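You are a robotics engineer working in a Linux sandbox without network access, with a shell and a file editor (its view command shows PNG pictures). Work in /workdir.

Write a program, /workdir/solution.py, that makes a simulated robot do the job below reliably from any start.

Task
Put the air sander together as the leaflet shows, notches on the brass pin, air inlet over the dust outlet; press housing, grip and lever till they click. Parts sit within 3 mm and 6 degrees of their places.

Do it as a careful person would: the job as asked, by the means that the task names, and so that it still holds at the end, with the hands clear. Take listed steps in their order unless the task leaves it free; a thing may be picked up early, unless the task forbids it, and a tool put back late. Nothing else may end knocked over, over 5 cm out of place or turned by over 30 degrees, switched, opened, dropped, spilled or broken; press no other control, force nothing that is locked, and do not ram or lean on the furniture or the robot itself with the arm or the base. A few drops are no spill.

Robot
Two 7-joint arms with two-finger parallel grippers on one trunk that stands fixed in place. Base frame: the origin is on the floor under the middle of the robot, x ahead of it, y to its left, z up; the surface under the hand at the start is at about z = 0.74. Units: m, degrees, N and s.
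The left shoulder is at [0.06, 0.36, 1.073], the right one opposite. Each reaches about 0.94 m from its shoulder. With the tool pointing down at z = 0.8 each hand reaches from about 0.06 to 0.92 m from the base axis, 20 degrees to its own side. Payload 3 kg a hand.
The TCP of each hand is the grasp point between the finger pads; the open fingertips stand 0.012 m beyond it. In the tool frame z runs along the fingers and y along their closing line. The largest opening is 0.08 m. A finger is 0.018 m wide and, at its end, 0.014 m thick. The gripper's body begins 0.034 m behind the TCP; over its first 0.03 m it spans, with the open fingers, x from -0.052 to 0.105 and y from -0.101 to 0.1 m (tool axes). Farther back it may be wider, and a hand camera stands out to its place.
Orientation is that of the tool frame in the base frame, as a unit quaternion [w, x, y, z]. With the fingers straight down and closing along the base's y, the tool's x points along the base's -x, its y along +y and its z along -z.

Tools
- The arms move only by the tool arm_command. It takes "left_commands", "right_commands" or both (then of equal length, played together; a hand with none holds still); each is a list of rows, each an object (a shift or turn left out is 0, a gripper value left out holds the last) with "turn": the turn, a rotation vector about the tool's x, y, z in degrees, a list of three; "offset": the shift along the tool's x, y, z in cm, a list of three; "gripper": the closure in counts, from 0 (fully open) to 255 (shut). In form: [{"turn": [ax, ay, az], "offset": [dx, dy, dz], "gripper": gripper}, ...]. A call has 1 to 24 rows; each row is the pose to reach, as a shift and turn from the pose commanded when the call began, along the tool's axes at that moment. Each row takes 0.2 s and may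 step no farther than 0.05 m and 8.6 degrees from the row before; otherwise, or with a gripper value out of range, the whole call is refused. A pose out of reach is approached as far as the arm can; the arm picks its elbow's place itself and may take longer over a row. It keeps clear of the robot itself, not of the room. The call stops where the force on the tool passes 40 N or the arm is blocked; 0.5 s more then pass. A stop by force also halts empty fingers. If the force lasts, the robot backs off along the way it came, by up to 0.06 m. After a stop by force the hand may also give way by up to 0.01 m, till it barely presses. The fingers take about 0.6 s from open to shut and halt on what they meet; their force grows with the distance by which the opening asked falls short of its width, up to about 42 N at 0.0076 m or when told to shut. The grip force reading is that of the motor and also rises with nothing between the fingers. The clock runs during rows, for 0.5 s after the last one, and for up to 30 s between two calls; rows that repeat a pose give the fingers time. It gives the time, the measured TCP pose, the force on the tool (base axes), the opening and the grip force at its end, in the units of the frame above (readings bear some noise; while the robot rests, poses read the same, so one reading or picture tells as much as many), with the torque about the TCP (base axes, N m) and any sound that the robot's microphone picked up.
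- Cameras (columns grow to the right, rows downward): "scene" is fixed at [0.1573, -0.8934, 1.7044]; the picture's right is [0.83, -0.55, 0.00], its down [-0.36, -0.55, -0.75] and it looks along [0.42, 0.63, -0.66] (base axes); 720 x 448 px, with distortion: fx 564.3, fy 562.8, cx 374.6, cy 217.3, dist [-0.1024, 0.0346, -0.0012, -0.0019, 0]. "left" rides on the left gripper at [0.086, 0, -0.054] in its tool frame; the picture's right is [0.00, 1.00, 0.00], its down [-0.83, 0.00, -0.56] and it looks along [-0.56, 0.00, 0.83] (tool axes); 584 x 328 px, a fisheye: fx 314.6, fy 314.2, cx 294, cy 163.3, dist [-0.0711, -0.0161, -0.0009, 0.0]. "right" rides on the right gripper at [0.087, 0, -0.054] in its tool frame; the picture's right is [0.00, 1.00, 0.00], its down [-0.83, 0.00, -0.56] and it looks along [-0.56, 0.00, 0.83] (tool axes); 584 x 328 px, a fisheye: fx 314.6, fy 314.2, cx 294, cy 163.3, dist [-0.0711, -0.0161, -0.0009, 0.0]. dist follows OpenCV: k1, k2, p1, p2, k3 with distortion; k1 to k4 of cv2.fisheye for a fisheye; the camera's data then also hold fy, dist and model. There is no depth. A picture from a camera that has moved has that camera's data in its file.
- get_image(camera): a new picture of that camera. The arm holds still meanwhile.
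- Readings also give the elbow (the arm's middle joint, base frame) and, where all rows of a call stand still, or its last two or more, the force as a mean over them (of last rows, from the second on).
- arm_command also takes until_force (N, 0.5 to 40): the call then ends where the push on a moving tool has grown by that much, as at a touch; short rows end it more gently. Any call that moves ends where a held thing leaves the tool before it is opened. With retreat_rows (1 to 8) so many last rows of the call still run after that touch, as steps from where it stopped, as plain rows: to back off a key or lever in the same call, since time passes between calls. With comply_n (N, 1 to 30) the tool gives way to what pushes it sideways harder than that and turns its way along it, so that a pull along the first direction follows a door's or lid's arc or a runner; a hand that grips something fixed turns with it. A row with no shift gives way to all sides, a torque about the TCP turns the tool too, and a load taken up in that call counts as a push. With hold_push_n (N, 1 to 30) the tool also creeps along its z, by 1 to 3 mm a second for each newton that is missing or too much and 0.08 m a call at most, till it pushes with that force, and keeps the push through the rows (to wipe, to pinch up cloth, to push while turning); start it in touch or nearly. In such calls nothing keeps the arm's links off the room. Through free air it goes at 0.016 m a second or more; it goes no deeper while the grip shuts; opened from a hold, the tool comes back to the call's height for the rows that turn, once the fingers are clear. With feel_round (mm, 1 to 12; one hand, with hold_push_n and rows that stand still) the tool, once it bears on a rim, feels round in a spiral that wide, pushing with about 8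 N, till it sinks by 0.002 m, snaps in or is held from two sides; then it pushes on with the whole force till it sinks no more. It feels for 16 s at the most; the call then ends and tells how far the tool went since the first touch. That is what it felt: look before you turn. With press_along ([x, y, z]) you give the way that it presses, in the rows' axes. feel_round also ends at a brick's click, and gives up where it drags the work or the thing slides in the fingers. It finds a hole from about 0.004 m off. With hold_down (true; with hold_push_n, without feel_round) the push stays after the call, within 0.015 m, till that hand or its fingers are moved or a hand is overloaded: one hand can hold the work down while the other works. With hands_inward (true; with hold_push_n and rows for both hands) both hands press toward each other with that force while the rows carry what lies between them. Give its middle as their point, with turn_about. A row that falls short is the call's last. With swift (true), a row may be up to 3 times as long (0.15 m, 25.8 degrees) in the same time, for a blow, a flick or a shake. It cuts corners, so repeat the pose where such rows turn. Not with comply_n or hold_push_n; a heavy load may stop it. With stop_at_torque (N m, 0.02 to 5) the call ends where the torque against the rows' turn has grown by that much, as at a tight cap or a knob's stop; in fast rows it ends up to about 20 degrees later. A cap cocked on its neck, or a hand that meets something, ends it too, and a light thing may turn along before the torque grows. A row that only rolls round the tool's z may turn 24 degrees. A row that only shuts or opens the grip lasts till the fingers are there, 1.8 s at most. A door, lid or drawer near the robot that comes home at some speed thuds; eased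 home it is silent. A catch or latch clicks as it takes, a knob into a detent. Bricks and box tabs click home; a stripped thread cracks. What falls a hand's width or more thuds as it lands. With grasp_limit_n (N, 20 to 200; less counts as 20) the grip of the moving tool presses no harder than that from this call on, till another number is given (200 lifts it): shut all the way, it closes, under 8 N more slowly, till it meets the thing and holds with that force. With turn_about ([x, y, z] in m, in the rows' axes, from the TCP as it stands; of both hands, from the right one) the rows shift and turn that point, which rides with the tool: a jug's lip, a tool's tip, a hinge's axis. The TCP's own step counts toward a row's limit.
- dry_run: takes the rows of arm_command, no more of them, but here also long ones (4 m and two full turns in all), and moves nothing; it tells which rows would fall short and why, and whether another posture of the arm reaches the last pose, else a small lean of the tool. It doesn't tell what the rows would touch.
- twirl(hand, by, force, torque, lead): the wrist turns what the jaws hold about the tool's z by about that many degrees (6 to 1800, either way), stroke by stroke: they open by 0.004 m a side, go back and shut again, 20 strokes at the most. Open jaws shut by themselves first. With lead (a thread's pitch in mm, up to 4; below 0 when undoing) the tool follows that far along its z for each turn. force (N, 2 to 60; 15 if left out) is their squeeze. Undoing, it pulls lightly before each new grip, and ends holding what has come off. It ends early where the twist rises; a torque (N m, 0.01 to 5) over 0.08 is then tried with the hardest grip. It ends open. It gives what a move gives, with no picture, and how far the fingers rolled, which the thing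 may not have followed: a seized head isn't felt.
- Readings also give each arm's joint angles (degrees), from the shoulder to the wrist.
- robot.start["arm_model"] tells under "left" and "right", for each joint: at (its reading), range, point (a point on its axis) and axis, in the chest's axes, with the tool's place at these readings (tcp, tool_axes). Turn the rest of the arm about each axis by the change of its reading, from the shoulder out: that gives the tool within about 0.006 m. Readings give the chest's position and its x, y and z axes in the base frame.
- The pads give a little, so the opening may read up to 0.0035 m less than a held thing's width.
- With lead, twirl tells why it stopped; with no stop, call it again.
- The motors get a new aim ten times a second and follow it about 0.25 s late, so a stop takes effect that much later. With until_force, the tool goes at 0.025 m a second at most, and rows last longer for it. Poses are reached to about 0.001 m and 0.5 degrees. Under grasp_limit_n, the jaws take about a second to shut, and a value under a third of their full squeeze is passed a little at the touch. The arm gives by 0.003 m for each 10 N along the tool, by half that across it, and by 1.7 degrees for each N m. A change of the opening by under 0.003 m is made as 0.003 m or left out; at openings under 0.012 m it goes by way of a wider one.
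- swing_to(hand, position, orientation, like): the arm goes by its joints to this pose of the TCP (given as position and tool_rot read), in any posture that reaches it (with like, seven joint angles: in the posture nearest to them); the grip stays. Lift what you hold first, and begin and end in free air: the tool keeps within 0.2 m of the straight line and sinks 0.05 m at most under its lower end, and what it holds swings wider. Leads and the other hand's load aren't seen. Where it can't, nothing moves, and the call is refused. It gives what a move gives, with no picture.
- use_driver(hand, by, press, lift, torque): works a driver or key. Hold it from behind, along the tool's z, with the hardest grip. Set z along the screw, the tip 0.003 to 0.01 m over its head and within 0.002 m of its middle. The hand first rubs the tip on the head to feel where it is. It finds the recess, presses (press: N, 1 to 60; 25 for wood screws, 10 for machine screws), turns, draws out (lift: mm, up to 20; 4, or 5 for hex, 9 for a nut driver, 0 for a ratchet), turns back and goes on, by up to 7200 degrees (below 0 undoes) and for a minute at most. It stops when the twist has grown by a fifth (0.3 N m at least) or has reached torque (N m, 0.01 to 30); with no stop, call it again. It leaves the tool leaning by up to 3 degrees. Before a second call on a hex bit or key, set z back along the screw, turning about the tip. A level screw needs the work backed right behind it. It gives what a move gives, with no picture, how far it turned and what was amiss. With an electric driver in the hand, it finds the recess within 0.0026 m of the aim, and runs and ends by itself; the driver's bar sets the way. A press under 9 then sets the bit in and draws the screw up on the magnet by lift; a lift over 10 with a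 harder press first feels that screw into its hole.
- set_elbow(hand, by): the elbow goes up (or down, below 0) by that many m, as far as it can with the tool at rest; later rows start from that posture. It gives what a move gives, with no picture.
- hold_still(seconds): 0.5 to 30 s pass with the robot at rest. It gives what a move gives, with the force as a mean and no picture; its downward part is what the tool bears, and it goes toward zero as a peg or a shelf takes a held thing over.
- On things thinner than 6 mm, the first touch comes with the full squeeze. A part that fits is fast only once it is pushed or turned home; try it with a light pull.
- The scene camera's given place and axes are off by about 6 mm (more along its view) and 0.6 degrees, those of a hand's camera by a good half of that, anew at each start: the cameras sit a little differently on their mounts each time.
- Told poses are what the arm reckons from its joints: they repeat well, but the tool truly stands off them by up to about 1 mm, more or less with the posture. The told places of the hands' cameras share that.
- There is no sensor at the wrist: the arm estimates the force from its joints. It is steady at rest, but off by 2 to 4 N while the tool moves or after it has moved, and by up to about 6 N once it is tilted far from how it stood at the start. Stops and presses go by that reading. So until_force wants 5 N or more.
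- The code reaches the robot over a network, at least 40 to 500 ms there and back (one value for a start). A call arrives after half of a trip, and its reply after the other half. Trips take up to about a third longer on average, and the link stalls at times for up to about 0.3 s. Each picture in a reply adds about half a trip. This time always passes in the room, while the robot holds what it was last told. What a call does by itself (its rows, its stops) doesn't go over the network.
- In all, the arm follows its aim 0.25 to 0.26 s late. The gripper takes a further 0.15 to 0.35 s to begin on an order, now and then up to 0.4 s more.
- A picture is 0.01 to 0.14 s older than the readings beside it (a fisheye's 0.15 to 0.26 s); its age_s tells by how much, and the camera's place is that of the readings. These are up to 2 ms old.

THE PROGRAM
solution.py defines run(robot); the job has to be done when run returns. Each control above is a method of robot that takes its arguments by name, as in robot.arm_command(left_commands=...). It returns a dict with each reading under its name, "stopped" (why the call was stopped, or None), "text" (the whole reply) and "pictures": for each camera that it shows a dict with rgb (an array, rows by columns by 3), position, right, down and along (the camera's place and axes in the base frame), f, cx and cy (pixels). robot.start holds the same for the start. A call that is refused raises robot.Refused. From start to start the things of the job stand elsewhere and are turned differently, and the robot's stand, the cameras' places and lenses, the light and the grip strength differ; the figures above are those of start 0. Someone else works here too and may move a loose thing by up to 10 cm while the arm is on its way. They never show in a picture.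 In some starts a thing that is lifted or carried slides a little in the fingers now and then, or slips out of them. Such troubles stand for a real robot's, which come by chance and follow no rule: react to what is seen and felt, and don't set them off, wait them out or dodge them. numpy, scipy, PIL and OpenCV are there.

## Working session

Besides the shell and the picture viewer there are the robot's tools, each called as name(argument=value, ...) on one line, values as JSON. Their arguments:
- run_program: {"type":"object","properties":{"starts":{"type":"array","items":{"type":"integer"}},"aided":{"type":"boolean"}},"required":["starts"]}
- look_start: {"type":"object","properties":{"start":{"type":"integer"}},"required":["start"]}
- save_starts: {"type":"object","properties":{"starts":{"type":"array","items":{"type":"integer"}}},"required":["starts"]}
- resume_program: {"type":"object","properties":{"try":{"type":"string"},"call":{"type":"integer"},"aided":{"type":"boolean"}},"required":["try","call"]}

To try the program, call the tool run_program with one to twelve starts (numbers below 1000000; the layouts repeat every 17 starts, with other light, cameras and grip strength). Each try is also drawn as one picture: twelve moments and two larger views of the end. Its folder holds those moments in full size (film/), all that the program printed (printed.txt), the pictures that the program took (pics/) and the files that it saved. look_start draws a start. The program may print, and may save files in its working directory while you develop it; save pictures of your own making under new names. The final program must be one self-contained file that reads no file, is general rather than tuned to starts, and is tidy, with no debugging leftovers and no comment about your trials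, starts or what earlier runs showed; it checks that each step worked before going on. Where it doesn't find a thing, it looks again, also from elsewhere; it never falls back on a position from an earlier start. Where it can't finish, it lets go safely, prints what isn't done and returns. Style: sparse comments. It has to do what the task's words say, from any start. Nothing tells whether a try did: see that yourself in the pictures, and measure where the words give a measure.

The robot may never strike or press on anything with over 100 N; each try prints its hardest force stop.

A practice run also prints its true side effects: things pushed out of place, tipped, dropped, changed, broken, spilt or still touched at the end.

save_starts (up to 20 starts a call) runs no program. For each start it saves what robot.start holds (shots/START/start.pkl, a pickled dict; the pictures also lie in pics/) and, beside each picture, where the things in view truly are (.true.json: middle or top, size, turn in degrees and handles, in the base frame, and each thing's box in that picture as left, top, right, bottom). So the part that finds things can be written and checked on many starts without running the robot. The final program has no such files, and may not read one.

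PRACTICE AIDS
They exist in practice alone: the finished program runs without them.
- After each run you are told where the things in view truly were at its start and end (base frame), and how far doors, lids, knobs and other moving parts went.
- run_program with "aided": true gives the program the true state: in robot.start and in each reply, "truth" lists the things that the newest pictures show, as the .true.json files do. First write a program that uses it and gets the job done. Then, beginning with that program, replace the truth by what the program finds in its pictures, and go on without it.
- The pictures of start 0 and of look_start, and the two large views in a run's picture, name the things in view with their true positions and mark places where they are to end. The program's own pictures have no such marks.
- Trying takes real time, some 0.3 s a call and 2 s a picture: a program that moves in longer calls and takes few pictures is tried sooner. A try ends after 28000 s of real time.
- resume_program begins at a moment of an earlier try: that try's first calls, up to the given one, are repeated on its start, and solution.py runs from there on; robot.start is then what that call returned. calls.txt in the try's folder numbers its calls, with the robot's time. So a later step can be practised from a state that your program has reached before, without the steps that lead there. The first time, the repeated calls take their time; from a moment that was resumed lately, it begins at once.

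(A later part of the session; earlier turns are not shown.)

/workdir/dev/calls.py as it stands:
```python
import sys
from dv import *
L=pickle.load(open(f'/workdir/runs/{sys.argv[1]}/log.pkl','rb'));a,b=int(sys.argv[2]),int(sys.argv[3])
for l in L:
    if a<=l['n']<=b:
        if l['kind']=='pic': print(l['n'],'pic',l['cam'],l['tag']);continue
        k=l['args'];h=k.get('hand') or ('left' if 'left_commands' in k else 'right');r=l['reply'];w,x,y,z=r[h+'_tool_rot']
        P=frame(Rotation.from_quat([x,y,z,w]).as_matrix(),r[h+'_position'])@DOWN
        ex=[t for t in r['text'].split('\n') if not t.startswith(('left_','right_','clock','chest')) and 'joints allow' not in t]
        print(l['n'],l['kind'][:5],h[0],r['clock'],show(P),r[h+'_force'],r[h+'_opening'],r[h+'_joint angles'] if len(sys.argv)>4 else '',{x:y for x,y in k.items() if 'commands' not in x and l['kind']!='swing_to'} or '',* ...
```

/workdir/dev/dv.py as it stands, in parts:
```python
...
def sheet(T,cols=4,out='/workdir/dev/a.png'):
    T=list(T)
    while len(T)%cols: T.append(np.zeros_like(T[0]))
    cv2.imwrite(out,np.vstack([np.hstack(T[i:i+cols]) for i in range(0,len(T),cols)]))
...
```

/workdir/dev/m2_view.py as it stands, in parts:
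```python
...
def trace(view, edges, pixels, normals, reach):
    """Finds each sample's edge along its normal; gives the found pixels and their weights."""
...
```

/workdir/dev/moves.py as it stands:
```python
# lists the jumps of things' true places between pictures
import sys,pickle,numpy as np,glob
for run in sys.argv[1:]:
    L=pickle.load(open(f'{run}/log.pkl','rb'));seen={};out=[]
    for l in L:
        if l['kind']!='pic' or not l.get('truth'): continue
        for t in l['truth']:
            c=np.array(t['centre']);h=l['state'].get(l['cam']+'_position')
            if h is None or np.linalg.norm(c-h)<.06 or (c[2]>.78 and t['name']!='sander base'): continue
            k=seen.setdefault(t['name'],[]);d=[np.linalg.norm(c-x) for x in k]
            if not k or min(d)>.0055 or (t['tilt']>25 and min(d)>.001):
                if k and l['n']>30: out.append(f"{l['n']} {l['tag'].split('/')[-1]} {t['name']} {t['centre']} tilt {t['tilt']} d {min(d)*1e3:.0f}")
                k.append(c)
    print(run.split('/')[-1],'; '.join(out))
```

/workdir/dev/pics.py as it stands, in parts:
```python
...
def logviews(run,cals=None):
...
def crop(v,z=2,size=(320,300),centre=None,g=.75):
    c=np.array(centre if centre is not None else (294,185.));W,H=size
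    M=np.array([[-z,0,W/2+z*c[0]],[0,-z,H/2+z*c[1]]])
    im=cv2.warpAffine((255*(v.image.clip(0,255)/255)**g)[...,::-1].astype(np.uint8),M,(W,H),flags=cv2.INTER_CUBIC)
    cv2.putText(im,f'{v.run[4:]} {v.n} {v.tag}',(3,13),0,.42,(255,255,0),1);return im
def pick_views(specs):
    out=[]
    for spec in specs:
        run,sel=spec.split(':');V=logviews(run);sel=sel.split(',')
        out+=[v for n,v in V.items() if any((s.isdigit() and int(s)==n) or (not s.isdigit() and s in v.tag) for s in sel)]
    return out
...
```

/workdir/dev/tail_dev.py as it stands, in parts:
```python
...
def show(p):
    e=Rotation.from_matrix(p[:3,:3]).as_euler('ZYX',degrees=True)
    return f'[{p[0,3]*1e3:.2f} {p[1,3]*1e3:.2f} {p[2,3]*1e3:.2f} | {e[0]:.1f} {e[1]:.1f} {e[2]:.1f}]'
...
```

View /workdir/dev/a.png

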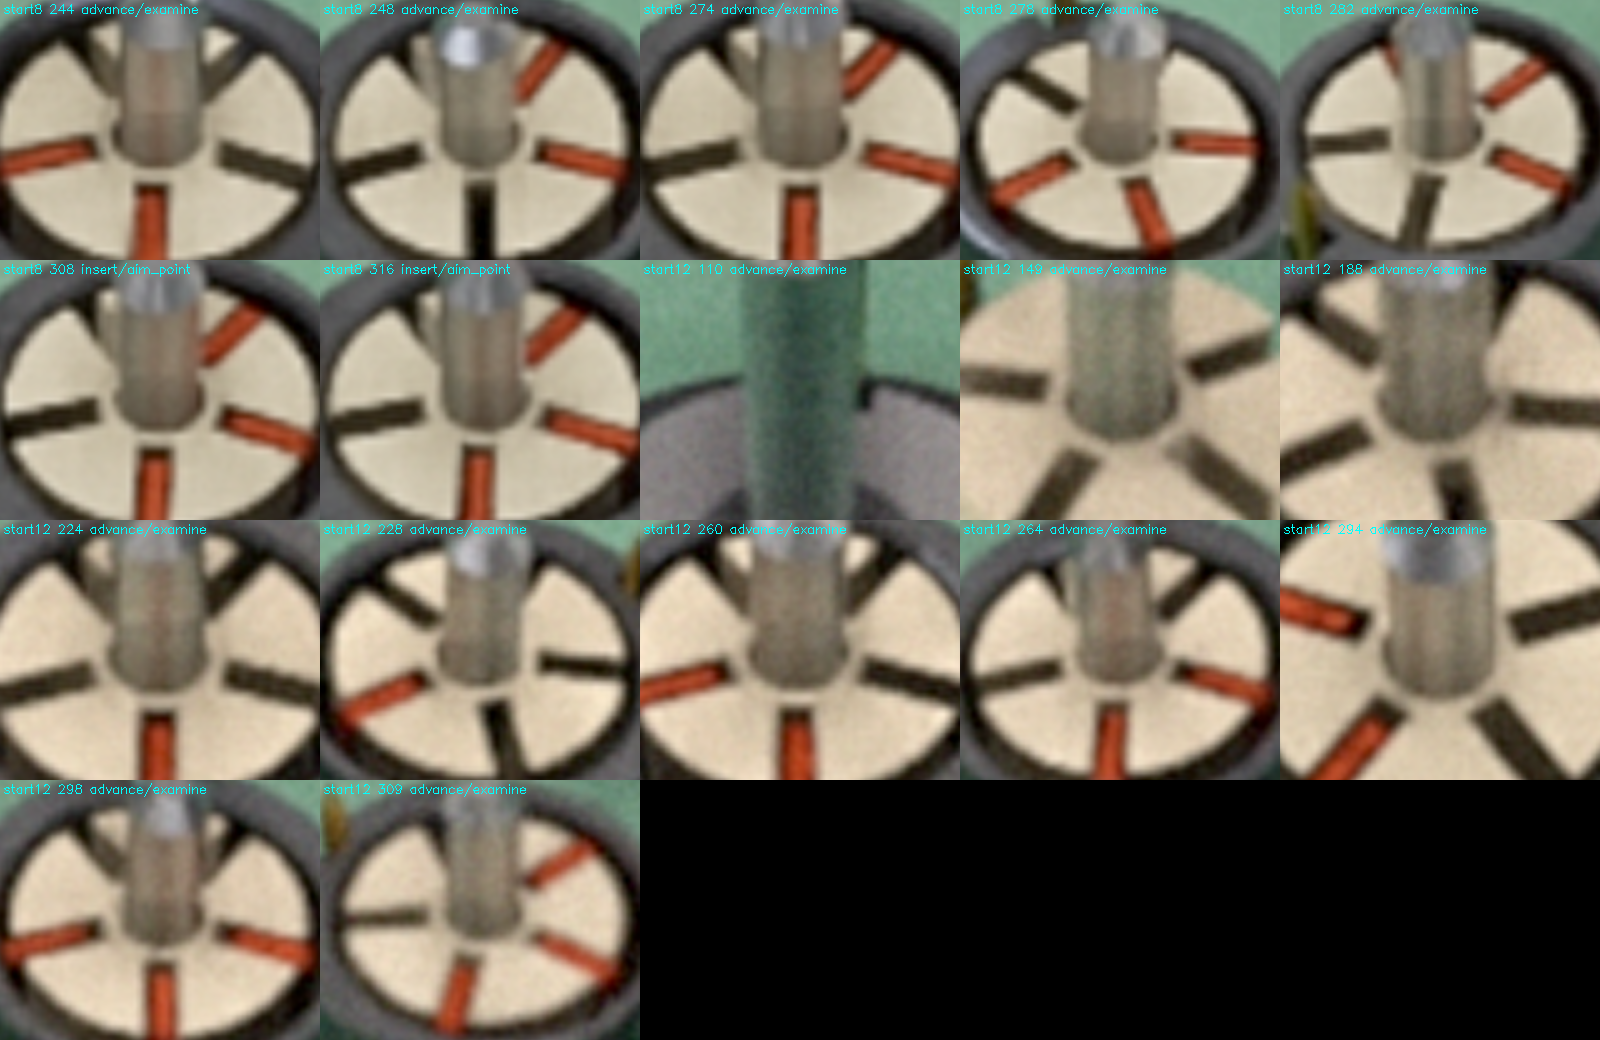

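```bash
cd /workdir/runs; cat > /workdir/dev/t.sh <<'E'
#!/bin/bash
# t.sh RUN from to : compact trace
awk -v a=$2 -v b=$3 '$1>=a && $1<=b' /workdir/runs/$1/trace.txt | sed 's/the force on the tool changed by as much as was asked; the commanded pose now lies on the row.s line, as far along as the tool got/touch/; s/ 0\.0 0\.0\]/]/g; s/  */ /g' | grep -v "> aim_point\|= inspect\|= find\|> find\|> let_go\|= advance\|touch$" | cut -c1-${4:-130}
E
chmod +x /workdir/dev/t.sh; /workdir/dev/t.sh 017_start9 100 300
```

```text
 103 settle plate -> ([410.31 241.52 740.00 | 82.0] 0.99)
 106 = lower 2.50 7 [0. 0. 1.] -> -0.01
 108 fit plate_edges view108 d [0.29 -0.15 0.00 | 0.0 0.0 -0.0] 0.96
 109 > insert left lower end plate 0
 116 fit <lambda> view116 d [0.18 -0.01 -0.13 | 0.1 -0.0 -0.0] 0.94
 116 fit base_edges view116 d [-0.66 0.11 0.00 | 0.2] 1.00
 116 = aim_point -> [529.65 -64.42 780.00 | -84.8]
 120 = lower 1.50 13 -> -0.13
 122 > advance lower end plate
 122 > examine lower end plate
 123 fit base_edges view123 d [0.29 0.22 0.00 | 0.0] 1.00
 123 fit fitted_edges view123 d [-0.06 0.16 0.48 | 0.0 -0.0 -0.1] 1.00
 123 = examine -> [530.05 -64.62 780.48 | -84.8 -0.0 -0.1]
 123 > advance rotor
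 123 > inspect rotor[668.96 114.72 740.00 | 25.7]
 128 settle rotor -> ([668.92 117.60 740.00 | 26.0] 0.99)
 128 > pick rotor[668.92 117.60 740.00 | 26.0] left Grip([0.00 0.00 24.00 | -120.0] 144)
 132 settle rotor -> ([669.12 117.94 740.00 | 25.9] 0.98)
 137 = lower 2.50 7 [0. 0. 1.] -> 0.49
 139 fit rotor_edges view139 d [0.21 0.23 0.00 | -0.3] 0.85
 140 > insert left rotor 144
 146 fit <lambda> view146 d [-0.02 -0.00 -0.01 | -0.1] 0.87
 146 fit base_edges view146 d [-0.21 -0.23 0.00 | -0.1] 1.00
 146 = aim_point -> [529.65 -64.51 790.00 | 59.2]
 150 = lower 1.50 13 -> 1.09
 152 > advance rotor
 152 > examine rotor
 153 fit base_edges view153 d [0.22 0.08 0.00 | -0.0] 0.99
 153 fit fitted_edges view153 d [0.08 0.12 -0.58 | 0.6 0.1 -0.0] 0.93
 153 = examine -> [528.88 -63.79 791.42 | -84.3 0.1 -0.0]
 153 > advance cylinder
 153 > inspect cylinder[688.70 -46.78 740.00 | -8.9]
 157 settle cylinder -> ([690.16 -43.20 740.00 | -8.5] 0.90)
 157 notch view157 -> ([690.16 -43.20 740.00 | -8.5] 1.51)
 157 > pick cylinder[690.16 -43.20 740.00 | -8.5] left Grip([0.00 0.00 24.00 | 0.0] 0)
 161 settle cylinder -> ([690.44 -43.12 740.00 | -8.5] 0.78)
 165 = lower 2.50 7 [0. 0. 1.] -> -0.21
 167 fit cylinder_edges view167 d [-0.06 0.07 -0.00 | 0.0] 0.85
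 168 > insert left cylinder 0
 174 fit <lambda> view174 d [0.08 0.01 -0.03 | -0.0 -0.1 -0.0] 0.84
 174 fit base_edges view174 d [-0.15 0.15 0.00 | 0.0] 1.00
 174 = aim_point -> [529.87 -64.36 790.00 | -84.9]
 179 = lower 1.50 13 -> 1.07
 181 > advance cylinder
 181 > examine cylinder
 182 fit base_edges view182 d [-0.01 -0.01 0.00 | 0.1] 0.97
 182 fit fitted_edges view182 d [-0.19 -0.26 -0.06 | -0.3 -0.0 0.0] 0.93
 182 = examine -> [529.58 -64.18 789.94 | -85.1 -0.0 0.0]
 182 > advance vane 1
 182 > inspect vane[685.10 -192.55 746.30 | 92.3]
 192 settle vane -> ([687.17 -188.26 746.30 | 92.4] 1.00)
 192 > pick vane[687.17 -188.26 746.30 | 92.4] right Grip([-3.00 -3.48 29.26 | 0.0 0.0 8.0] 180)
 196 settle vane -> ([688.14 -188.49 746.30 | 92.2] 1.00)
 196 foot [688.14 -188.49 746.30 | 92.2] -> [688.14 -188.49 746.30 | 92.2]
 199 = lower 2.50 7 [0.14 0.01 0.99] -> 0.17
 201 > insert right vane 1 180
 207 fit <lambda> view207 d [0.14 0.18 0.00 | 0.0] 1.00
 207 fit base_edges view207 d [0.64 -0.18 0.00 | -0.1] 1.00
 207 fit rotor_edges view207 d [0.75 -0.19 0.00 | 0.4] 1.00
 207 = aim_point -> [530.86 -78.90 790.00 | 95.4]
 211 = lower 1.00 7 -> 0.16
 213 > advance vane 1
 213 > examine vane 1
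 214 fit base_edges view214 d [-0.11 0.15 0.00 | -0.1] 1.00
 214 fit fitted_edges view214 d [0.00 0.00 0.00 | 0.0] 0.00
 218 fit base_edges view218 d [0.36 -0.13 0.00 | 0.1] 1.00
 218 fit fitted_edges view218 d [-0.22 0.01 -0.12 | -0.2] 0.55
 222 fit base_edges view222 d [-0.48 -0.00 0.00 | 0.1] 1.00
 222 fit fitted_edges view222 d [-0.05 0.05 0.02 | -0.0] 0.42
 222 > search vane [ 0.53 -0.06 0.74]
 230 > inspect vane[686.31 -231.45 746.30 | 92.3]
 233 settle vane -> ([688.81 -228.08 746.30 | 92.4] 1.00)
 233 > pick vane[688.81 -228.08 746.30 | 92.4] right Grip([-3.00 -3.48 29.26 | 0.0 0.0 8.0] 180)
 237 settle vane -> ([689.64 -228.35 746.30 | 92.0] 1.00)
 237 foot [689.64 -228.35 746.30 | 92.0] -> [689.64 -228.35 746.30 | 92.0]
 240 = lower 2.50 7 [0.14 0. 0.99] -> -0.25
 242 > insert right vane 1 180
 248 fit <lambda> view248 d [0.34 0.22 -0.00 | 0.0] 1.00
 248 fit base_edges view248 d [0.07 -0.02 0.00 | -0.1] 1.00
 248 fit rotor_edges view248 d [-0.25 -0.03 0.00 | 0.1] 1.00
 248 = aim_point -> [530.81 -78.49 790.00 | 95.5]
 251 = lower 1.00 7 -> 14.49
 254 fit <lambda> view254 d [0.11 0.03 -0.00 | 0.0] 0.96
 254 fit base_edges view254 d [-0.19 0.06 0.00 | -0.0] 1.00
 254 fit rotor_edges view254 d [-0.05 0.35 0.00 | 0.8] 1.00
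 254 = aim_point -> [531.36 -78.18 790.00 | 96.2]
 258 = lower 1.00 7 -> 14.09
 261 fit <lambda> view261 d [-0.07 0.02 -0.00 | 0.0] 0.93
 261 fit base_edges view261 d [-0.07 -0.09 0.00 | -0.0] 1.00
 261 fit rotor_edges view261 d [-0.15 -0.17 0.00 | 0.4] 1.00
 261 = aim_point -> [531.17 -77.98 790.00 | 96.5]
 269 = lower 1.00 7 -> 14.19
 272 fit <lambda> view272 d [0.04 -0.01 0.00 | 0.0] 0.89
 272 fit base_edges view272 d [0.09 0.12 0.00 | 0.0] 1.00
 272 fit rotor_edges view272 d [-0.19 0.34 0.00 | 0.7] 1.00
 272 = aim_point -> [531.76 -77.80 790.00 | 97.2]
 280 = lower 1.00 7 -> 14.19
 283 fit <lambda> view283 d [-0.02 0.02 -0.00 | 0.0] 1.00
 283 fit base_edges view283 d [0.23 -0.02 0.00 | -0.0] 1.00
 283 fit rotor_edges view283 d [0.24 -0.33 0.00 | 1.5] 1.00
 283 = aim_point -> [531.81 -78.27 790.00 | 98.7]
 290 = lower 1.00 7 -> 14.29
 293 fit <lambda> view293 d [0.04 -0.02 0.00 | 0.0] 1.00
 293 fit base_edges view293 d [-0.20 0.04 0.00 | -0.0] 1.00
 293 fit rotor_edges view293 d [-0.12 -0.00 0.00 | 0.1] 1.00
 293 = aim_point -> [531.84 -77.94 790.00 | 98.8]
```

```bash
cd /workdir/runs; n=$(grep -m1 "advance housing" 017_start7/trace.txt | awk '{print $1}'); /workdir/dev/t.sh 017_start7 $n $((n+125)) | tail -52
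```

```text
 639 ! stopped in row 16 (left hand): touch heard: snap
 639 = lower 1.00 28 -> 15.30
 640 > advance palm grip
 640 > inspect grip[586.60 391.95 740.00 | 0.0]
 646 settle grip -> ([587.21 392.21 740.00 | 0.0] 1.00)
 646 > pick grip[587.21 392.21 740.00 | 0.0] left Grip([0.00 0.00 15.00 | -40.0] 315)
 650 settle grip -> ([587.17 392.22 740.00 | 0.0] 1.00)
 653 = lower 2.50 7 [0. 0. 1.] -> 0.40
 655 fit grip_edges view655 d [-0.24 -0.54 0.00 | 0.0 0.0 -0.0] 0.49
 656 > insert left palm grip 315
 663 fit <lambda> view663 d [0.09 -0.01 -0.01 | -0.1 -0.1 0.0] 1.00
 663 fit base_edges view663 d [0.03 0.34 0.00 | 0.2] 1.00
 663 fit housing_edges view663 d [-0.08 0.38 0.00 | -0.2] 0.89
 663 = aim_point -> [517.37 -7.69 833.00 | -40.8]
 666 = lower 1.00 13 -> 12.69
 669 fit <lambda> view669 d [-0.34 0.01 0.07 | 0.0 0.4 -0.0] 0.87
 669 fit base_edges view669 d [0.15 -0.20 0.00 | -0.0] 1.00
 669 fit housing_edges view669 d [-0.05 -0.01 0.00 | -0.1] 0.87
 669 = aim_point -> [517.48 -7.89 833.00 | -40.9]
 672 = lower 1.00 13 -> 12.86
 675 fit <lambda> view675 d [-0.23 0.01 0.17 | 0.0 0.5 0.0] 0.97
 675 fit base_edges view675 d [0.23 -0.20 0.00 | -0.0] 1.00
 675 fit housing_edges view675 d [-0.01 -0.02 0.00 | 0.1] 0.87
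 675 = aim_point -> [517.71 -8.10 833.00 | -40.9]
 679 = lower 1.00 13 -> 13.53
 682 fit <lambda> view682 d [-0.24 0.01 0.17 | -0.0 0.5 0.0] 0.97
 682 fit base_edges view682 d [0.08 0.28 0.00 | 0.0] 1.00
 682 fit housing_edges view682 d [0.05 0.00 0.00 | 0.1] 0.87
 682 = aim_point -> [517.82 -7.81 833.00 | -40.8]
 689 = lower 1.00 13 -> 13.59
 693 fit <lambda> view693 d [-0.24 0.01 0.17 | -0.1 0.5 0.0] 0.97
 693 fit base_edges view693 d [-0.19 -0.13 0.00 | 0.0] 1.00
 693 fit housing_edges view693 d [-0.00 0.05 0.00 | -0.1] 0.89
 693 = aim_point -> [517.63 -7.90 833.00 | -40.9]
 697 = lower 1.00 13 -> 13.36
 700 fit <lambda> view700 d [-0.24 0.01 0.16 | -0.1 0.5 0.0] 0.97
 700 fit base_edges view700 d [0.29 0.09 0.00 | -0.0] 0.98
 700 fit housing_edges view700 d [0.03 0.03 0.00 | -0.0] 0.88
 700 = aim_point -> [517.94 -7.76 833.00 | -40.9]
 706 = lower 1.00 13 -> 13.91
 707 X insert Trouble('the palm grip does not go on')
 707 X advance Trouble('the palm grip does not go on')
 707 > put_aside left
 712 = lower 1.00 6 -> 5.81
 714 > advance palm grip
 714 > inspect grip[584.00 212.00 740.00 | -45.0]
 719 settle grip -> ([584.47 210.38 740.00 | -45.0] 1.00)
 719 > pick grip[584.47 210.38 740.00 | -45.0] left Grip([0.00 0.00 15.00 | -10.0] 270)
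 723 settle grip -> ([584.78 210.46 740.00 | -45.0] 1.00)
 726 = lower 2.50 7 [0. 0. 1.] -> 0.30
 728 fit grip_edges view728 d [-0.18 -1.03 0.00 | -0.0] 0.59
 729 > insert left palm grip 270
```

```bash
cd /workdir/dev; python3 pics.py 2.2 4 017_start7:650,655,663,669,728,736 017_start10:aim_point > /dev/null; n=$(grep -m1 "advance palm" ../runs/017_start10/trace.txt | awk '{print $1}'); ./t.sh 017_start10 $n $((n+45)); python3 calls.py 017_start7 650 672 | cut -c1-150; python3 - <<'E'
from pics import *
for run,ns in (('017_start7',(650,655,663,669)),('016_start2',(476,481,489,498))):
    V=logviews(run)
    for n in ns:
        print(run,n,show(V[n].hand),[(t['name'],t['centre'],t.get('tilt')) for t in V[n].truth if t['name'] in('palm grip','sander housing','sander base')])
vs=pick_views(['017_start7:650,655,663,669','016_start2:476,481,489,498'])
sheet([crop(v,2.2,(400,500)) for v in vs],4)
E
```

```text
 597 > advance palm grip
 597 > inspect grip[547.94 427.78 740.00 | 0.0]
 603 settle grip -> ([548.34 425.20 740.00 | 0.0] 1.00)
 603 > pick grip[548.34 425.20 740.00 | 0.0] left Grip([0.00 0.00 15.00 | -40.0] 135)
 607 settle grip -> ([548.95 424.43 740.00 | 0.0] 0.97)
 610 = lower 2.50 7 [0. 0. 1.] -> 0.23
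 612 fit grip_edges view612 d [0.02 0.70 0.00 | 0.0] 0.34
 613 > insert left palm grip 135
 620 fit <lambda> view620 d [0.08 0.00 -0.00 | -0.1 -0.1 0.0] 1.00
 620 fit base_edges view620 d [-0.06 -0.27 0.00 | -0.1] 1.00
 620 fit housing_edges view620 d [-0.06 -0.14 0.00 | 0.1] 0.80
 620 = aim_point -> [484.87 78.82 833.00 | -26.7]
 623 = lower 1.00 13 -> 12.10
 626 fit <lambda> view626 d [-0.43 -0.01 0.08 | -0.1 0.6 0.0] 0.74
 626 fit base_edges view626 d [-0.09 0.38 0.00 | 0.0] 1.00
 626 fit housing_edges view626 d [-0.02 0.07 0.00 | -0.0] 0.87
 626 = aim_point -> [485.11 78.42 833.00 | -26.7]
 631 = lower 1.00 13 -> 12.58
 634 fit <lambda> view634 d [-0.30 -0.01 0.21 | -0.1 0.6 0.0] 0.82
 634 fit base_edges view634 d [-0.02 -0.12 0.00 | 0.0] 1.00
 634 fit housing_edges view634 d [0.03 -0.02 0.00 | 0.0] 0.86
 634 = aim_point -> [485.06 78.56 833.00 | -26.6]
 639 = lower 1.00 13 -> 12.68
 642 fit <lambda> view642 d [-0.31 -0.01 0.22 | -0.1 0.7 0.0] 0.82
 642 fit base_edges view642 d [-0.13 0.07 0.00 | 0.0] 1.00
 642 fit housing_edges view642 d [-0.04 0.01 0.00 | 0.0] 0.87
 642 = aim_point -> [485.25 78.54 833.00 | -26.6]
650 pic left advance/pick
651 arm_c l 1124.4 [587.00 392.00 781.10 | -40.0 0.2 -0.1] [-2.2, 0.3, 1.9] 0.0795  
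652 arm_c l 1126.3 [587.30 392.10 775.40 | -40.0 0.2 -0.1] [-2.7, -1.6, 4.6] 0.0795  
653 arm_c l 1128.8 [587.00 392.00 755.50 | -40.0 0.2 -0.1] [-2.6, -2.0, 3.4] 0.0795  {'until_force': 7}
654 arm_c l 1130.3 [587.00 392.00 755.50 | -40.0 0.2 -0.1] [-2.5, -2.1, 3.4] 0.0547  
655 pic left advance/pick
656 arm_c l 1133.0 [586.80 392.50 795.10 | -40.0 0.2 -0.1] [-2.1, -0.6, 1.2] 0.0547  
657 arm_c l 1134.6 [587.20 392.20 835.30 | -40.0 0.2 -0.1] [-1.9, -0.5, 2.2] 0.0547  
658 arm_c l 1136.1 [586.90 392.20 939.70 | -40.0 0.2 -0.1] [-2.7, -1.7, 2.3] 0.0547  
659 swing l 1138.2 [563.10 255.60 939.80 | -53.7 0.1 -0.1] [-0.7, -1.1, 2.7] 0.0547  
660 swing l 1140.0 [541.20 129.20 940.20 | -66.6 0.1 -0.2] [-2.8, -0.1, 0.4] 0.0547  
661 swing l 1141.2 [517.80 -8.40 939.70 | -80.7 0.5 -0.1] [-1.6, -0.8, 1.5] 0.0547  
662 arm_c l 1143.7 [517.40 -8.30 905.30 | -80.5 0.3 -0.2] [-3.2, -0.2, 2.0] 0.0547  
663 pic left insert/aim_point
664 arm_c l 1146.5 [517.10 -7.40 869.10 | -80.5 0.3 -0.2] [-2.4, 0.1, 3.2] 0.0579  
665 arm_c l 1148.4 [517.40 -7.50 862.70 | -80.5 0.3 -0.2] [-5.2, -0.3, 3.5] 0.0579  
666 arm_c l 1151.2 [517.70 -7.90 860.20 | -80.3 0.0 0.4] [-6.1, -1.0, 4.8] 0.0579  {'until_force': 13} stopped in row 10 (left hand): the force on the
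667 arm_c l 1152.5 [517.50 -7.70 865.40 | -80.6 0.3 0.0] [-2.2, 1.1, 0.3] 0.0579  
668 arm_c l 1153.8 [517.30 -7.90 905.30 | -80.6 0.5 -0.6] [-2.2, -1.2, 0.1] 0.0579  
669 pic left insert/aim_point
670 arm_c l 1155.9 [517.70 -8.20 869.00 | -81.2 -0.0 -0.4] [-3.8, -0.6, 1.6] 0.0579  
671 arm_c l 1157.9 [517.70 -7.90 861.80 | -81.1 0.0 -0.5] [-1.8, -1.0, 2.5] 0.0579  
672 arm_c l 1160.4 [517.80 -8.20 860.30 | -80.9 0.2 0.0] [-3.5, -0.6, 5.6] 0.0579  {'until_force': 13} stopped in row 9 (left hand): the force on the 
017_start7 650 [587.40 392.20 810.10 | -39.9 0.2 0.0] [('sander base', [0.529, -0.007, 0.788], 0), ('sander housing', [0.546, -0.006, 0.814], 0), ('palm grip', [0.587, 0.392, 0.749], 0)]
017_start7 655 [587.00 392.00 755.40 | -39.9 0.2 0.0] [('sander base', [0.529, -0.007, 0.788], 0), ('sander housing', [0.546, -0.006, 0.814], 0), ('palm grip', [0.587, 0.392, 0.749], 0)]
017_start7 663 [517.40 -8.30 905.20 | -80.4 0.4 -0.2] [('sander base', [0.529, -0.007, 0.788], 0), ('sander housing', [0.546, -0.006, 0.814], 0), ('palm grip', [0.518, -0.009, 0.899], 0)]
017_start7 669 [517.30 -7.90 905.20 | -80.6 0.5 -0.6] [('sander base', [0.529, -0.008, 0.788], 0), ('sander housing', [0.546, -0.006, 0.814], 0), ('palm grip', [0.517, -0.008, 0.899], 1)]
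016_start2 476 [806.60 115.00 810.14 | -60.2 0.0 -0.2] [('sander base', [0.495, -0.155, 0.788], 0), ('sander housing', [0.483, -0.167, 0.814], 0), ('palm grip', [0.807, 0.115, 0.749], 0)]
016_start2 481 [806.80 115.00 754.94 | -60.2 -0.0 -0.2] [('sander base', [0.495, -0.155, 0.788], 0), ('sander housing', [0.483, -0.167, 0.814], 0), ('palm grip', [0.807, 0.115, 0.749], 0)]
016_start2 489 [503.30 -146.50 905.14 | -105.3 -0.1 -0.2] [('sander base', [0.495, -0.155, 0.788], 0), ('sander housing', [0.483, -0.167, 0.814], 0), ('palm grip', [0.503, -0.147, 0.899], 0)]
016_start2 498 [503.90 -146.30 901.84 | -105.2 -0.1 -0.2] [('sander base', [0.495, -0.155, 0.788], 0), ('sander housing', [0.483, -0.167, 0.814], 0), ('palm grip', [0.503, -0.147, 0.844], 0)]
```

View /workdir/dev/a.png

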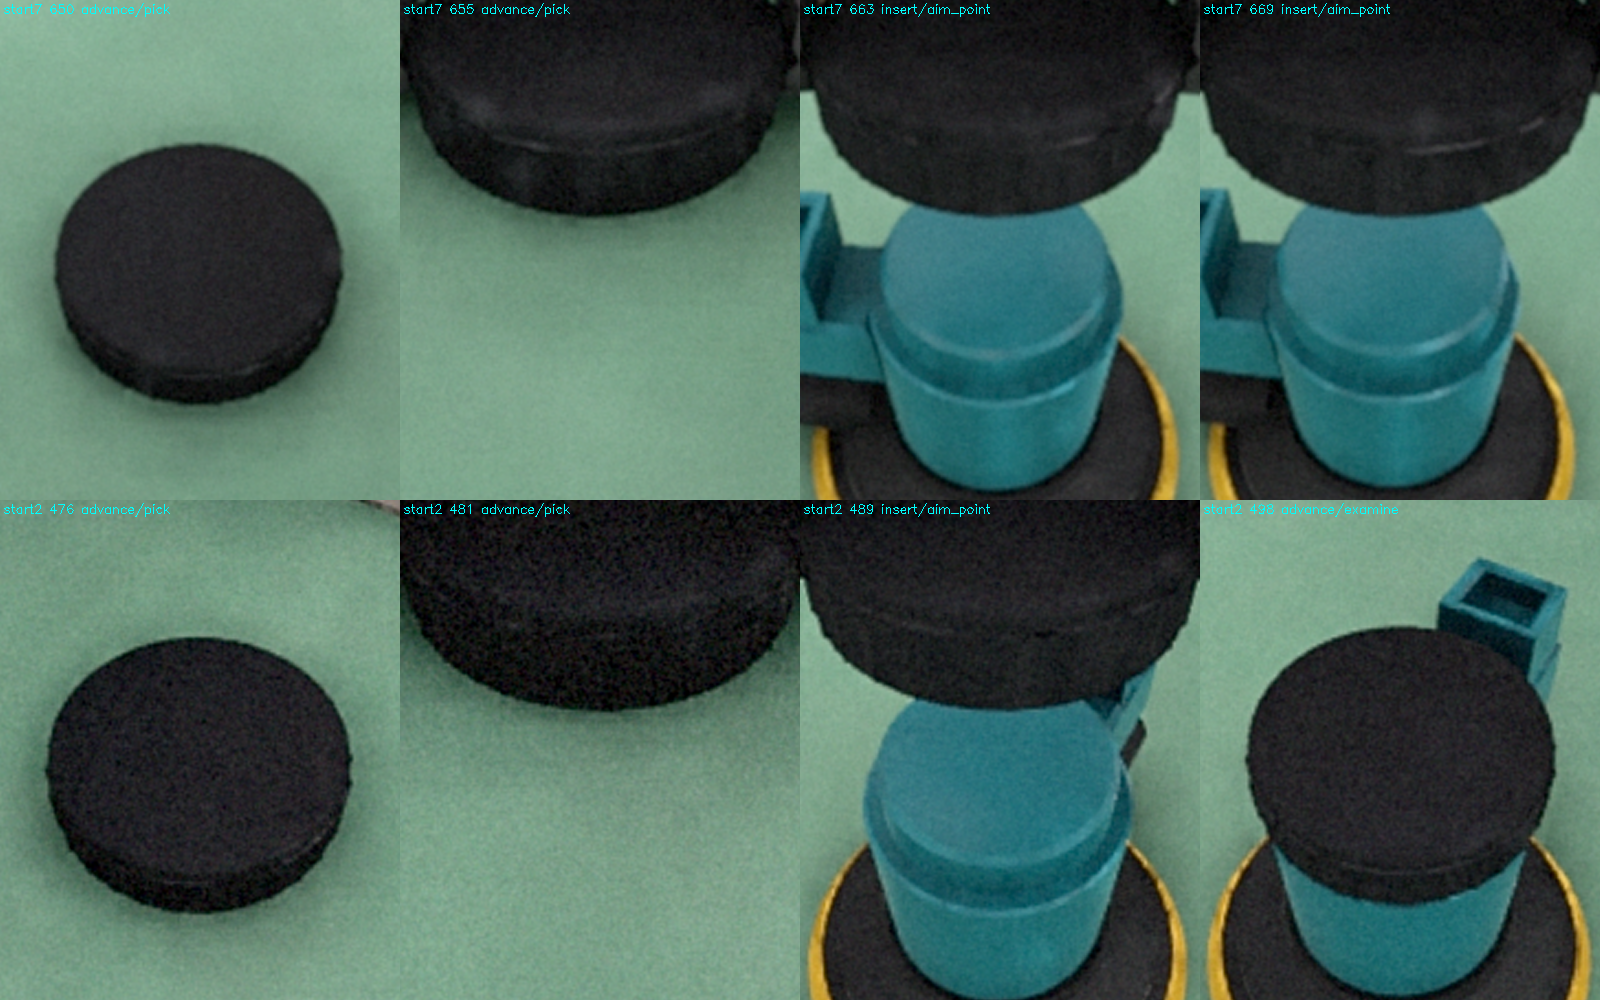

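```bash
cd /workdir/dev; python3 moves.py ../runs/017_start{3,6,7,9,10,11,13,14,15} | cut -c1-900; ./t.sh 017_start14 150 240 | head -40
```

```text
017_start3 174 inspect motor cylinder [0.633, 0.284, 0.753] tilt 0 d 240; 294 inspect motor cylinder [0.492, 0.328, 0.753] tilt 0 d 148; 312 examine motor cylinder [0.501, 0.338, 0.753] tilt 0 d 13; 494 inspect rotor vane [0.441, -0.122, 0.753] tilt 0 d 310
017_start6 217 inspect sander housing [0.612, -0.457, 0.774] tilt 0 d 344; 232 aim_point rotor vane [0.758, -0.082, 0.745] tilt 90 d 75
017_start7 433 inspect rotor vane [0.417, 0.188, 0.753] tilt 0 d 510; 719 inspect palm grip [0.584, 0.21, 0.749] tilt 0 d 182; 1075 inspect palm grip [0.465, 0.211, 0.749] tilt 0 d 119; 1542 aim_point sander base [0.533, -0.011, 0.788] tilt 0 d 6
017_start9 333 inspect rotor vane [0.393, 0.117, 0.753] tilt 0 d 425; 953 examine rotor vane [0.435, 0.006, 0.745] tilt 90 d 119; 1091 examine rotor vane [0.413, 0.077, 0.741] tilt 90 d 46; 1185 inspect rotor vane [0.393, 0.13, 0.741] tilt 90 d 18
017_start10 327 inspect rotor vane [0.465, -0.148, 0.753] tilt 0 d 225; 679 inspect palm grip [0.49, 0.307, 0.749] tilt 0 d 132; 895 inspect palm grip [0.586, 0.282, 0.749] tilt 0 d 99
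017_start11 160 pick motor cylinder [0.746, 0.235, 0.753] tilt 0 d 63; 404 inspect rotor vane [0.416, 0.212, 0.753] tilt 0 d 421; 612 examine rotor vane [0.439, 0.236, 0.745] tilt 90 d 34
017_start13 368 inspect rotor vane [0.634, -0.458, 0.753] tilt 0 d 164; 583 examine rotor vane [0.595, -0.117, 0.753] tilt 0 d 114
017_start14 142 inspect slotted rotor [0.681, 0.211, 0.753] tilt 0 d 212
017_start15 198 aim_point rotor vane [0.829, -0.131, 0.747] tilt 90 d 23; 283 examine rotor vane [0.737, -0.071, 0.741] tilt 90 d 101
 151 fit rotor_edges view151 d [0.04 -0.26 0.00 | -0.2] 0.80
 152 > insert left rotor 144
 158 fit <lambda> view158 d [0.01 0.01 -0.01 | 0.1 -0.0 0.0] 0.87
 158 fit base_edges view158 d [0.15 0.19 0.00 | -0.3] 1.00
 158 = aim_point -> [677.40 -32.35 790.00 | 40.4]
 162 = lower 1.50 13 -> 0.89
 164 > advance rotor
 164 > examine rotor
 165 fit base_edges view165 d [0.31 0.34 0.00 | 0.0] 1.00
 165 fit fitted_edges view165 d [-0.04 0.02 0.41 | -0.3 -0.0 0.0] 0.99
 165 = examine -> [677.69 -32.69 790.41 | -103.8 -0.0 0.0]
 165 > advance cylinder
 165 > inspect cylinder[891.87 -3.07 765.00 | 0.0 0.0 90.0]
 180 fallen cylinder -> ([877.40 6.87 764.12 | 36.2 0.2 90.3] 0.08)
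 180 > search cylinder [ 0.89 -0.02 0.77]
 182 > inspect cylinder[880.91 258.41 765.00 | 0.0 0.0 90.0]
 192 settle cylinder -> ([899.82 269.58 740.00 | 106.6] 0.87)
 192 notch view192 -> ([899.82 269.58 740.00 | 106.6] 0.51)
 192 > make_way cylinder[899.82 269.58 740.00 | 106.6] cylinder
 192 X make_way Trouble('the cylinder cannot be reached')
 192 X advance Trouble('the cylinder cannot be reached')
 192 > advance cylinder
 192 > inspect cylinder[899.82 269.58 740.00 | 106.6]
 196 settle cylinder -> ([899.66 269.84 740.00 | 106.9] 0.90)
 196 notch view196 -> ([899.66 269.84 740.00 | 106.9] 0.37)
 196 > make_way cylinder[899.66 269.84 740.00 | 106.9] cylinder
 196 X make_way Trouble('the cylinder cannot be reached')
 196 X advance Trouble('the cylinder cannot be reached')
 196 > advance cylinder
 196 > inspect cylinder[899.66 269.84 740.00 | 106.9]
 198 settle cylinder -> ([900.34 269.47 740.00 | 107.1] 0.90)
 198 notch view198 -> ([900.34 269.47 740.00 | 107.1] 0.47)
 198 > make_way cylinder[900.34 269.47 740.00 | 107.1] cylinder
 198 X make_way Trouble('the cylinder cannot be reached')
 198 X advance Trouble('the cylinder cannot be reached')
 198 > advance cylinder
 198 > inspect cylinder[900.34 269.47 740.00 | 107.1]
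 200 settle cylinder -> ([900.25 269.77 740.00 | 107.7] 0.91)
 200 notch view200 -> ([900.25 269.77 740.00 | 107.7] 0.43)
 200 > make_way cylinder[900.25 269.77 740.00 | 107.7] cylinder
```

```bash
cd /workdir/dev; ./t.sh 017_start6 180 460 | grep -v "base_edges\|lambda\|rotor_edges\|aim_point\|fitted_edges" | head -90
```

```text
 181 settle vane -> ([828.90 -50.69 746.30 | 91.6] 1.00)
 181 > make_way vane[828.90 -50.69 746.30 | 91.6] vane 1
 181 > inspect housing[712.65 -94.62 740.00 | -107.5]
 185 settle housing -> ([714.36 -97.37 740.00 | -108.0] 0.93)
 185 > pick housing[714.36 -97.37 740.00 | -108.0] right Grip([0.00 0.00 48.00 | 180.0] 0)
 197 settle housing -> ([713.44 -98.23 740.00 | -107.9] 0.80)
 200 = lower 2.50 7 [0. 0. 1.] -> 0.19
 202 fit housing_edges view202 d [0.07 0.03 0.00 | -0.1] 0.69
 203 > put_aside right
 209 = lower 1.00 6 -> 5.10
 211 > advance vane 1
 211 > inspect vane[828.90 -50.69 746.30 | 91.6]
 217 settle vane -> ([829.30 -53.16 746.30 | 91.6] 1.00)
 217 > pick vane[829.30 -53.16 746.30 | 91.6] right Grip([-3.00 4.77 29.04 | 0.0 0.0 -11.0] 180)
 221 settle vane -> ([829.29 -54.34 746.30 | 91.4] 1.00)
 221 foot [829.29 -54.34 746.30 | 91.4] -> [829.29 -54.34 746.30 | 91.4]
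 224 = lower 2.50 7 [-0.19 -0. 0.98] -> 0.01
 226 > insert right vane 1 180
 235 = lower 1.00 7 -> 0.48
 237 > advance vane 1
 237 > examine vane 1
 242 = examine -> [652.39 35.47 792.36 | -84.3]
 242 > advance vane 2
 242 > inspect vane[827.17 -87.97 746.30 | 91.5]
 247 settle vane -> ([822.67 -85.72 746.30 | 91.5] 0.00)
 251 settle vane -> ([821.70 -90.53 746.30 | 91.5] 0.23)
 251 fallen vane -> ([827.44 -72.07 741.39 | 12.0 0.1 89.6] 0.12)
 251 fallen vane -> ([829.32 -70.46 747.67 | -3.2 0.1 90.2] 0.13)
 251 fallen vane -> ([827.34 -90.13 740.00 | 87.1] 0.13)
 251 > search vane [ 0.83 -0.09 0.76]
 255 > inspect vane[827.82 -127.15 746.30 | 91.5]
 258 settle vane -> ([827.91 -131.31 746.30 | 91.5] 1.00)
 258 > pick vane[827.91 -131.31 746.30 | 91.5] right Grip([-3.00 1.74 29.44 | 0.0 0.0 -4.0] 180)
 262 settle vane -> ([828.85 -131.21 746.30 | 91.7] 1.00)
 262 foot [828.85 -131.21 746.30 | 91.7] -> [828.85 -131.21 746.30 | 91.7]
 265 = lower 2.50 7 [-0.07 -0. 1. ] -> -0.13
 267 > insert right vane 2 180
 277 = lower 1.00 7 -> -0.17
 279 > advance vane 2
 279 > examine vane 2
 288 = examine -> [665.64 46.70 790.30 | -12.4]
 288 > advance vane 3
 288 > inspect vane[831.61 -169.62 746.30 | 91.4]
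 293 settle vane -> ([830.27 -171.26 746.30 | 91.3] 1.00)
 293 > pick vane[830.27 -171.26 746.30 | 91.3] right Grip([-3.00 1.74 29.44 | 0.0 0.0 -4.0] 180)
 297 settle vane -> ([831.22 -171.41 746.30 | 91.8] 1.00)
 297 foot [831.22 -171.41 746.30 | 91.8] -> [831.22 -171.41 746.30 | 91.8]
 300 = lower 2.50 7 [-0.07 -0. 1. ] -> 0.21
 302 > insert right vane 3 180
 312 = lower 1.00 7 -> -0.03
 314 > advance vane 3
 314 > examine vane 3
 323 = examine -> [639.13 44.17 790.77 | -156.5]
 323 > advance vane 4
 323 > inspect vane[832.96 -209.73 746.30 | 91.4]
 328 settle vane -> ([833.24 -210.89 746.30 | 91.3] 1.00)
 328 > pick vane[833.24 -210.89 746.30 | 91.3] right Grip([3.00 1.74 29.44 | 0.0 0.0 -4.0] 0)
 332 settle vane -> ([833.65 -211.28 746.30 | 91.5] 1.00)
 332 foot [833.65 -211.28 746.30 | 91.5] -> [833.65 -211.28 746.30 | 91.5]
 335 = lower 2.50 7 [-0.07 -0. 1. ] -> 0.34
 337 > insert right vane 4 0
 348 = lower 1.00 7 -> -0.36
 350 > advance vane 4
 350 > examine vane 4
 359 = examine -> [658.48 61.09 789.25 | 59.5]
 359 > advance vane 5
 359 > inspect vane[756.75 -70.19 747.00 | 0.0 0.0 90.0]
 367 fallen vane -> ([758.18 -93.29 740.74 | 159.4 0.0 89.6] 0.44)
 367 fallen vane -> ([753.30 -93.78 747.07 | 149.5 0.3 89.4] 0.27)
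 367 fallen vane -> ([755.22 -88.50 740.00 | 76.0] 0.47)
 371 fallen vane -> ([752.26 -89.93 742.11 | 157.9 0.6 90.8] 0.40)
 371 fallen vane -> ([756.74 -95.20 747.98 | 159.1 -0.1 90.4] 0.41)
 371 fallen vane -> ([760.89 -75.75 740.00 | 70.0] 0.43)
 371 > search vane [ 0.76 -0.08 0.75]
 376 > inspect vane[756.64 -70.39 747.00 | 0.0 0.0 90.0]
 383 fallen vane -> ([758.16 -93.36 740.72 | 158.8 0.2 89.7] 0.45)
 383 fallen vane -> ([753.58 -94.08 746.91 | 150.3 0.3 88.8] 0.23)
 383 fallen vane -> ([755.47 -88.61 740.00 | 70.7] 0.46)
 387 fallen vane -> ([752.30 -89.60 741.81 | 157.6 0.6 90.3] 0.36)
 387 fallen vane -> ([756.48 -95.66 748.06 | 158.7 -0.2 89.1] 0.43)
 387 fallen vane -> ([760.65 -75.90 740.00 | 67.1] 0.42)
 387 > search vane [ 0.76 -0.08 0.75]
 395 > survey 
 420 = survey -> <6>
 420 > survey 
 448 = survey -> <6>
 448 X find Missing('no vane can be found')
 448 X advance Missing('no vane can be found')
 448 X work Missing('no vane can be found')
 448 > withdraw 
```

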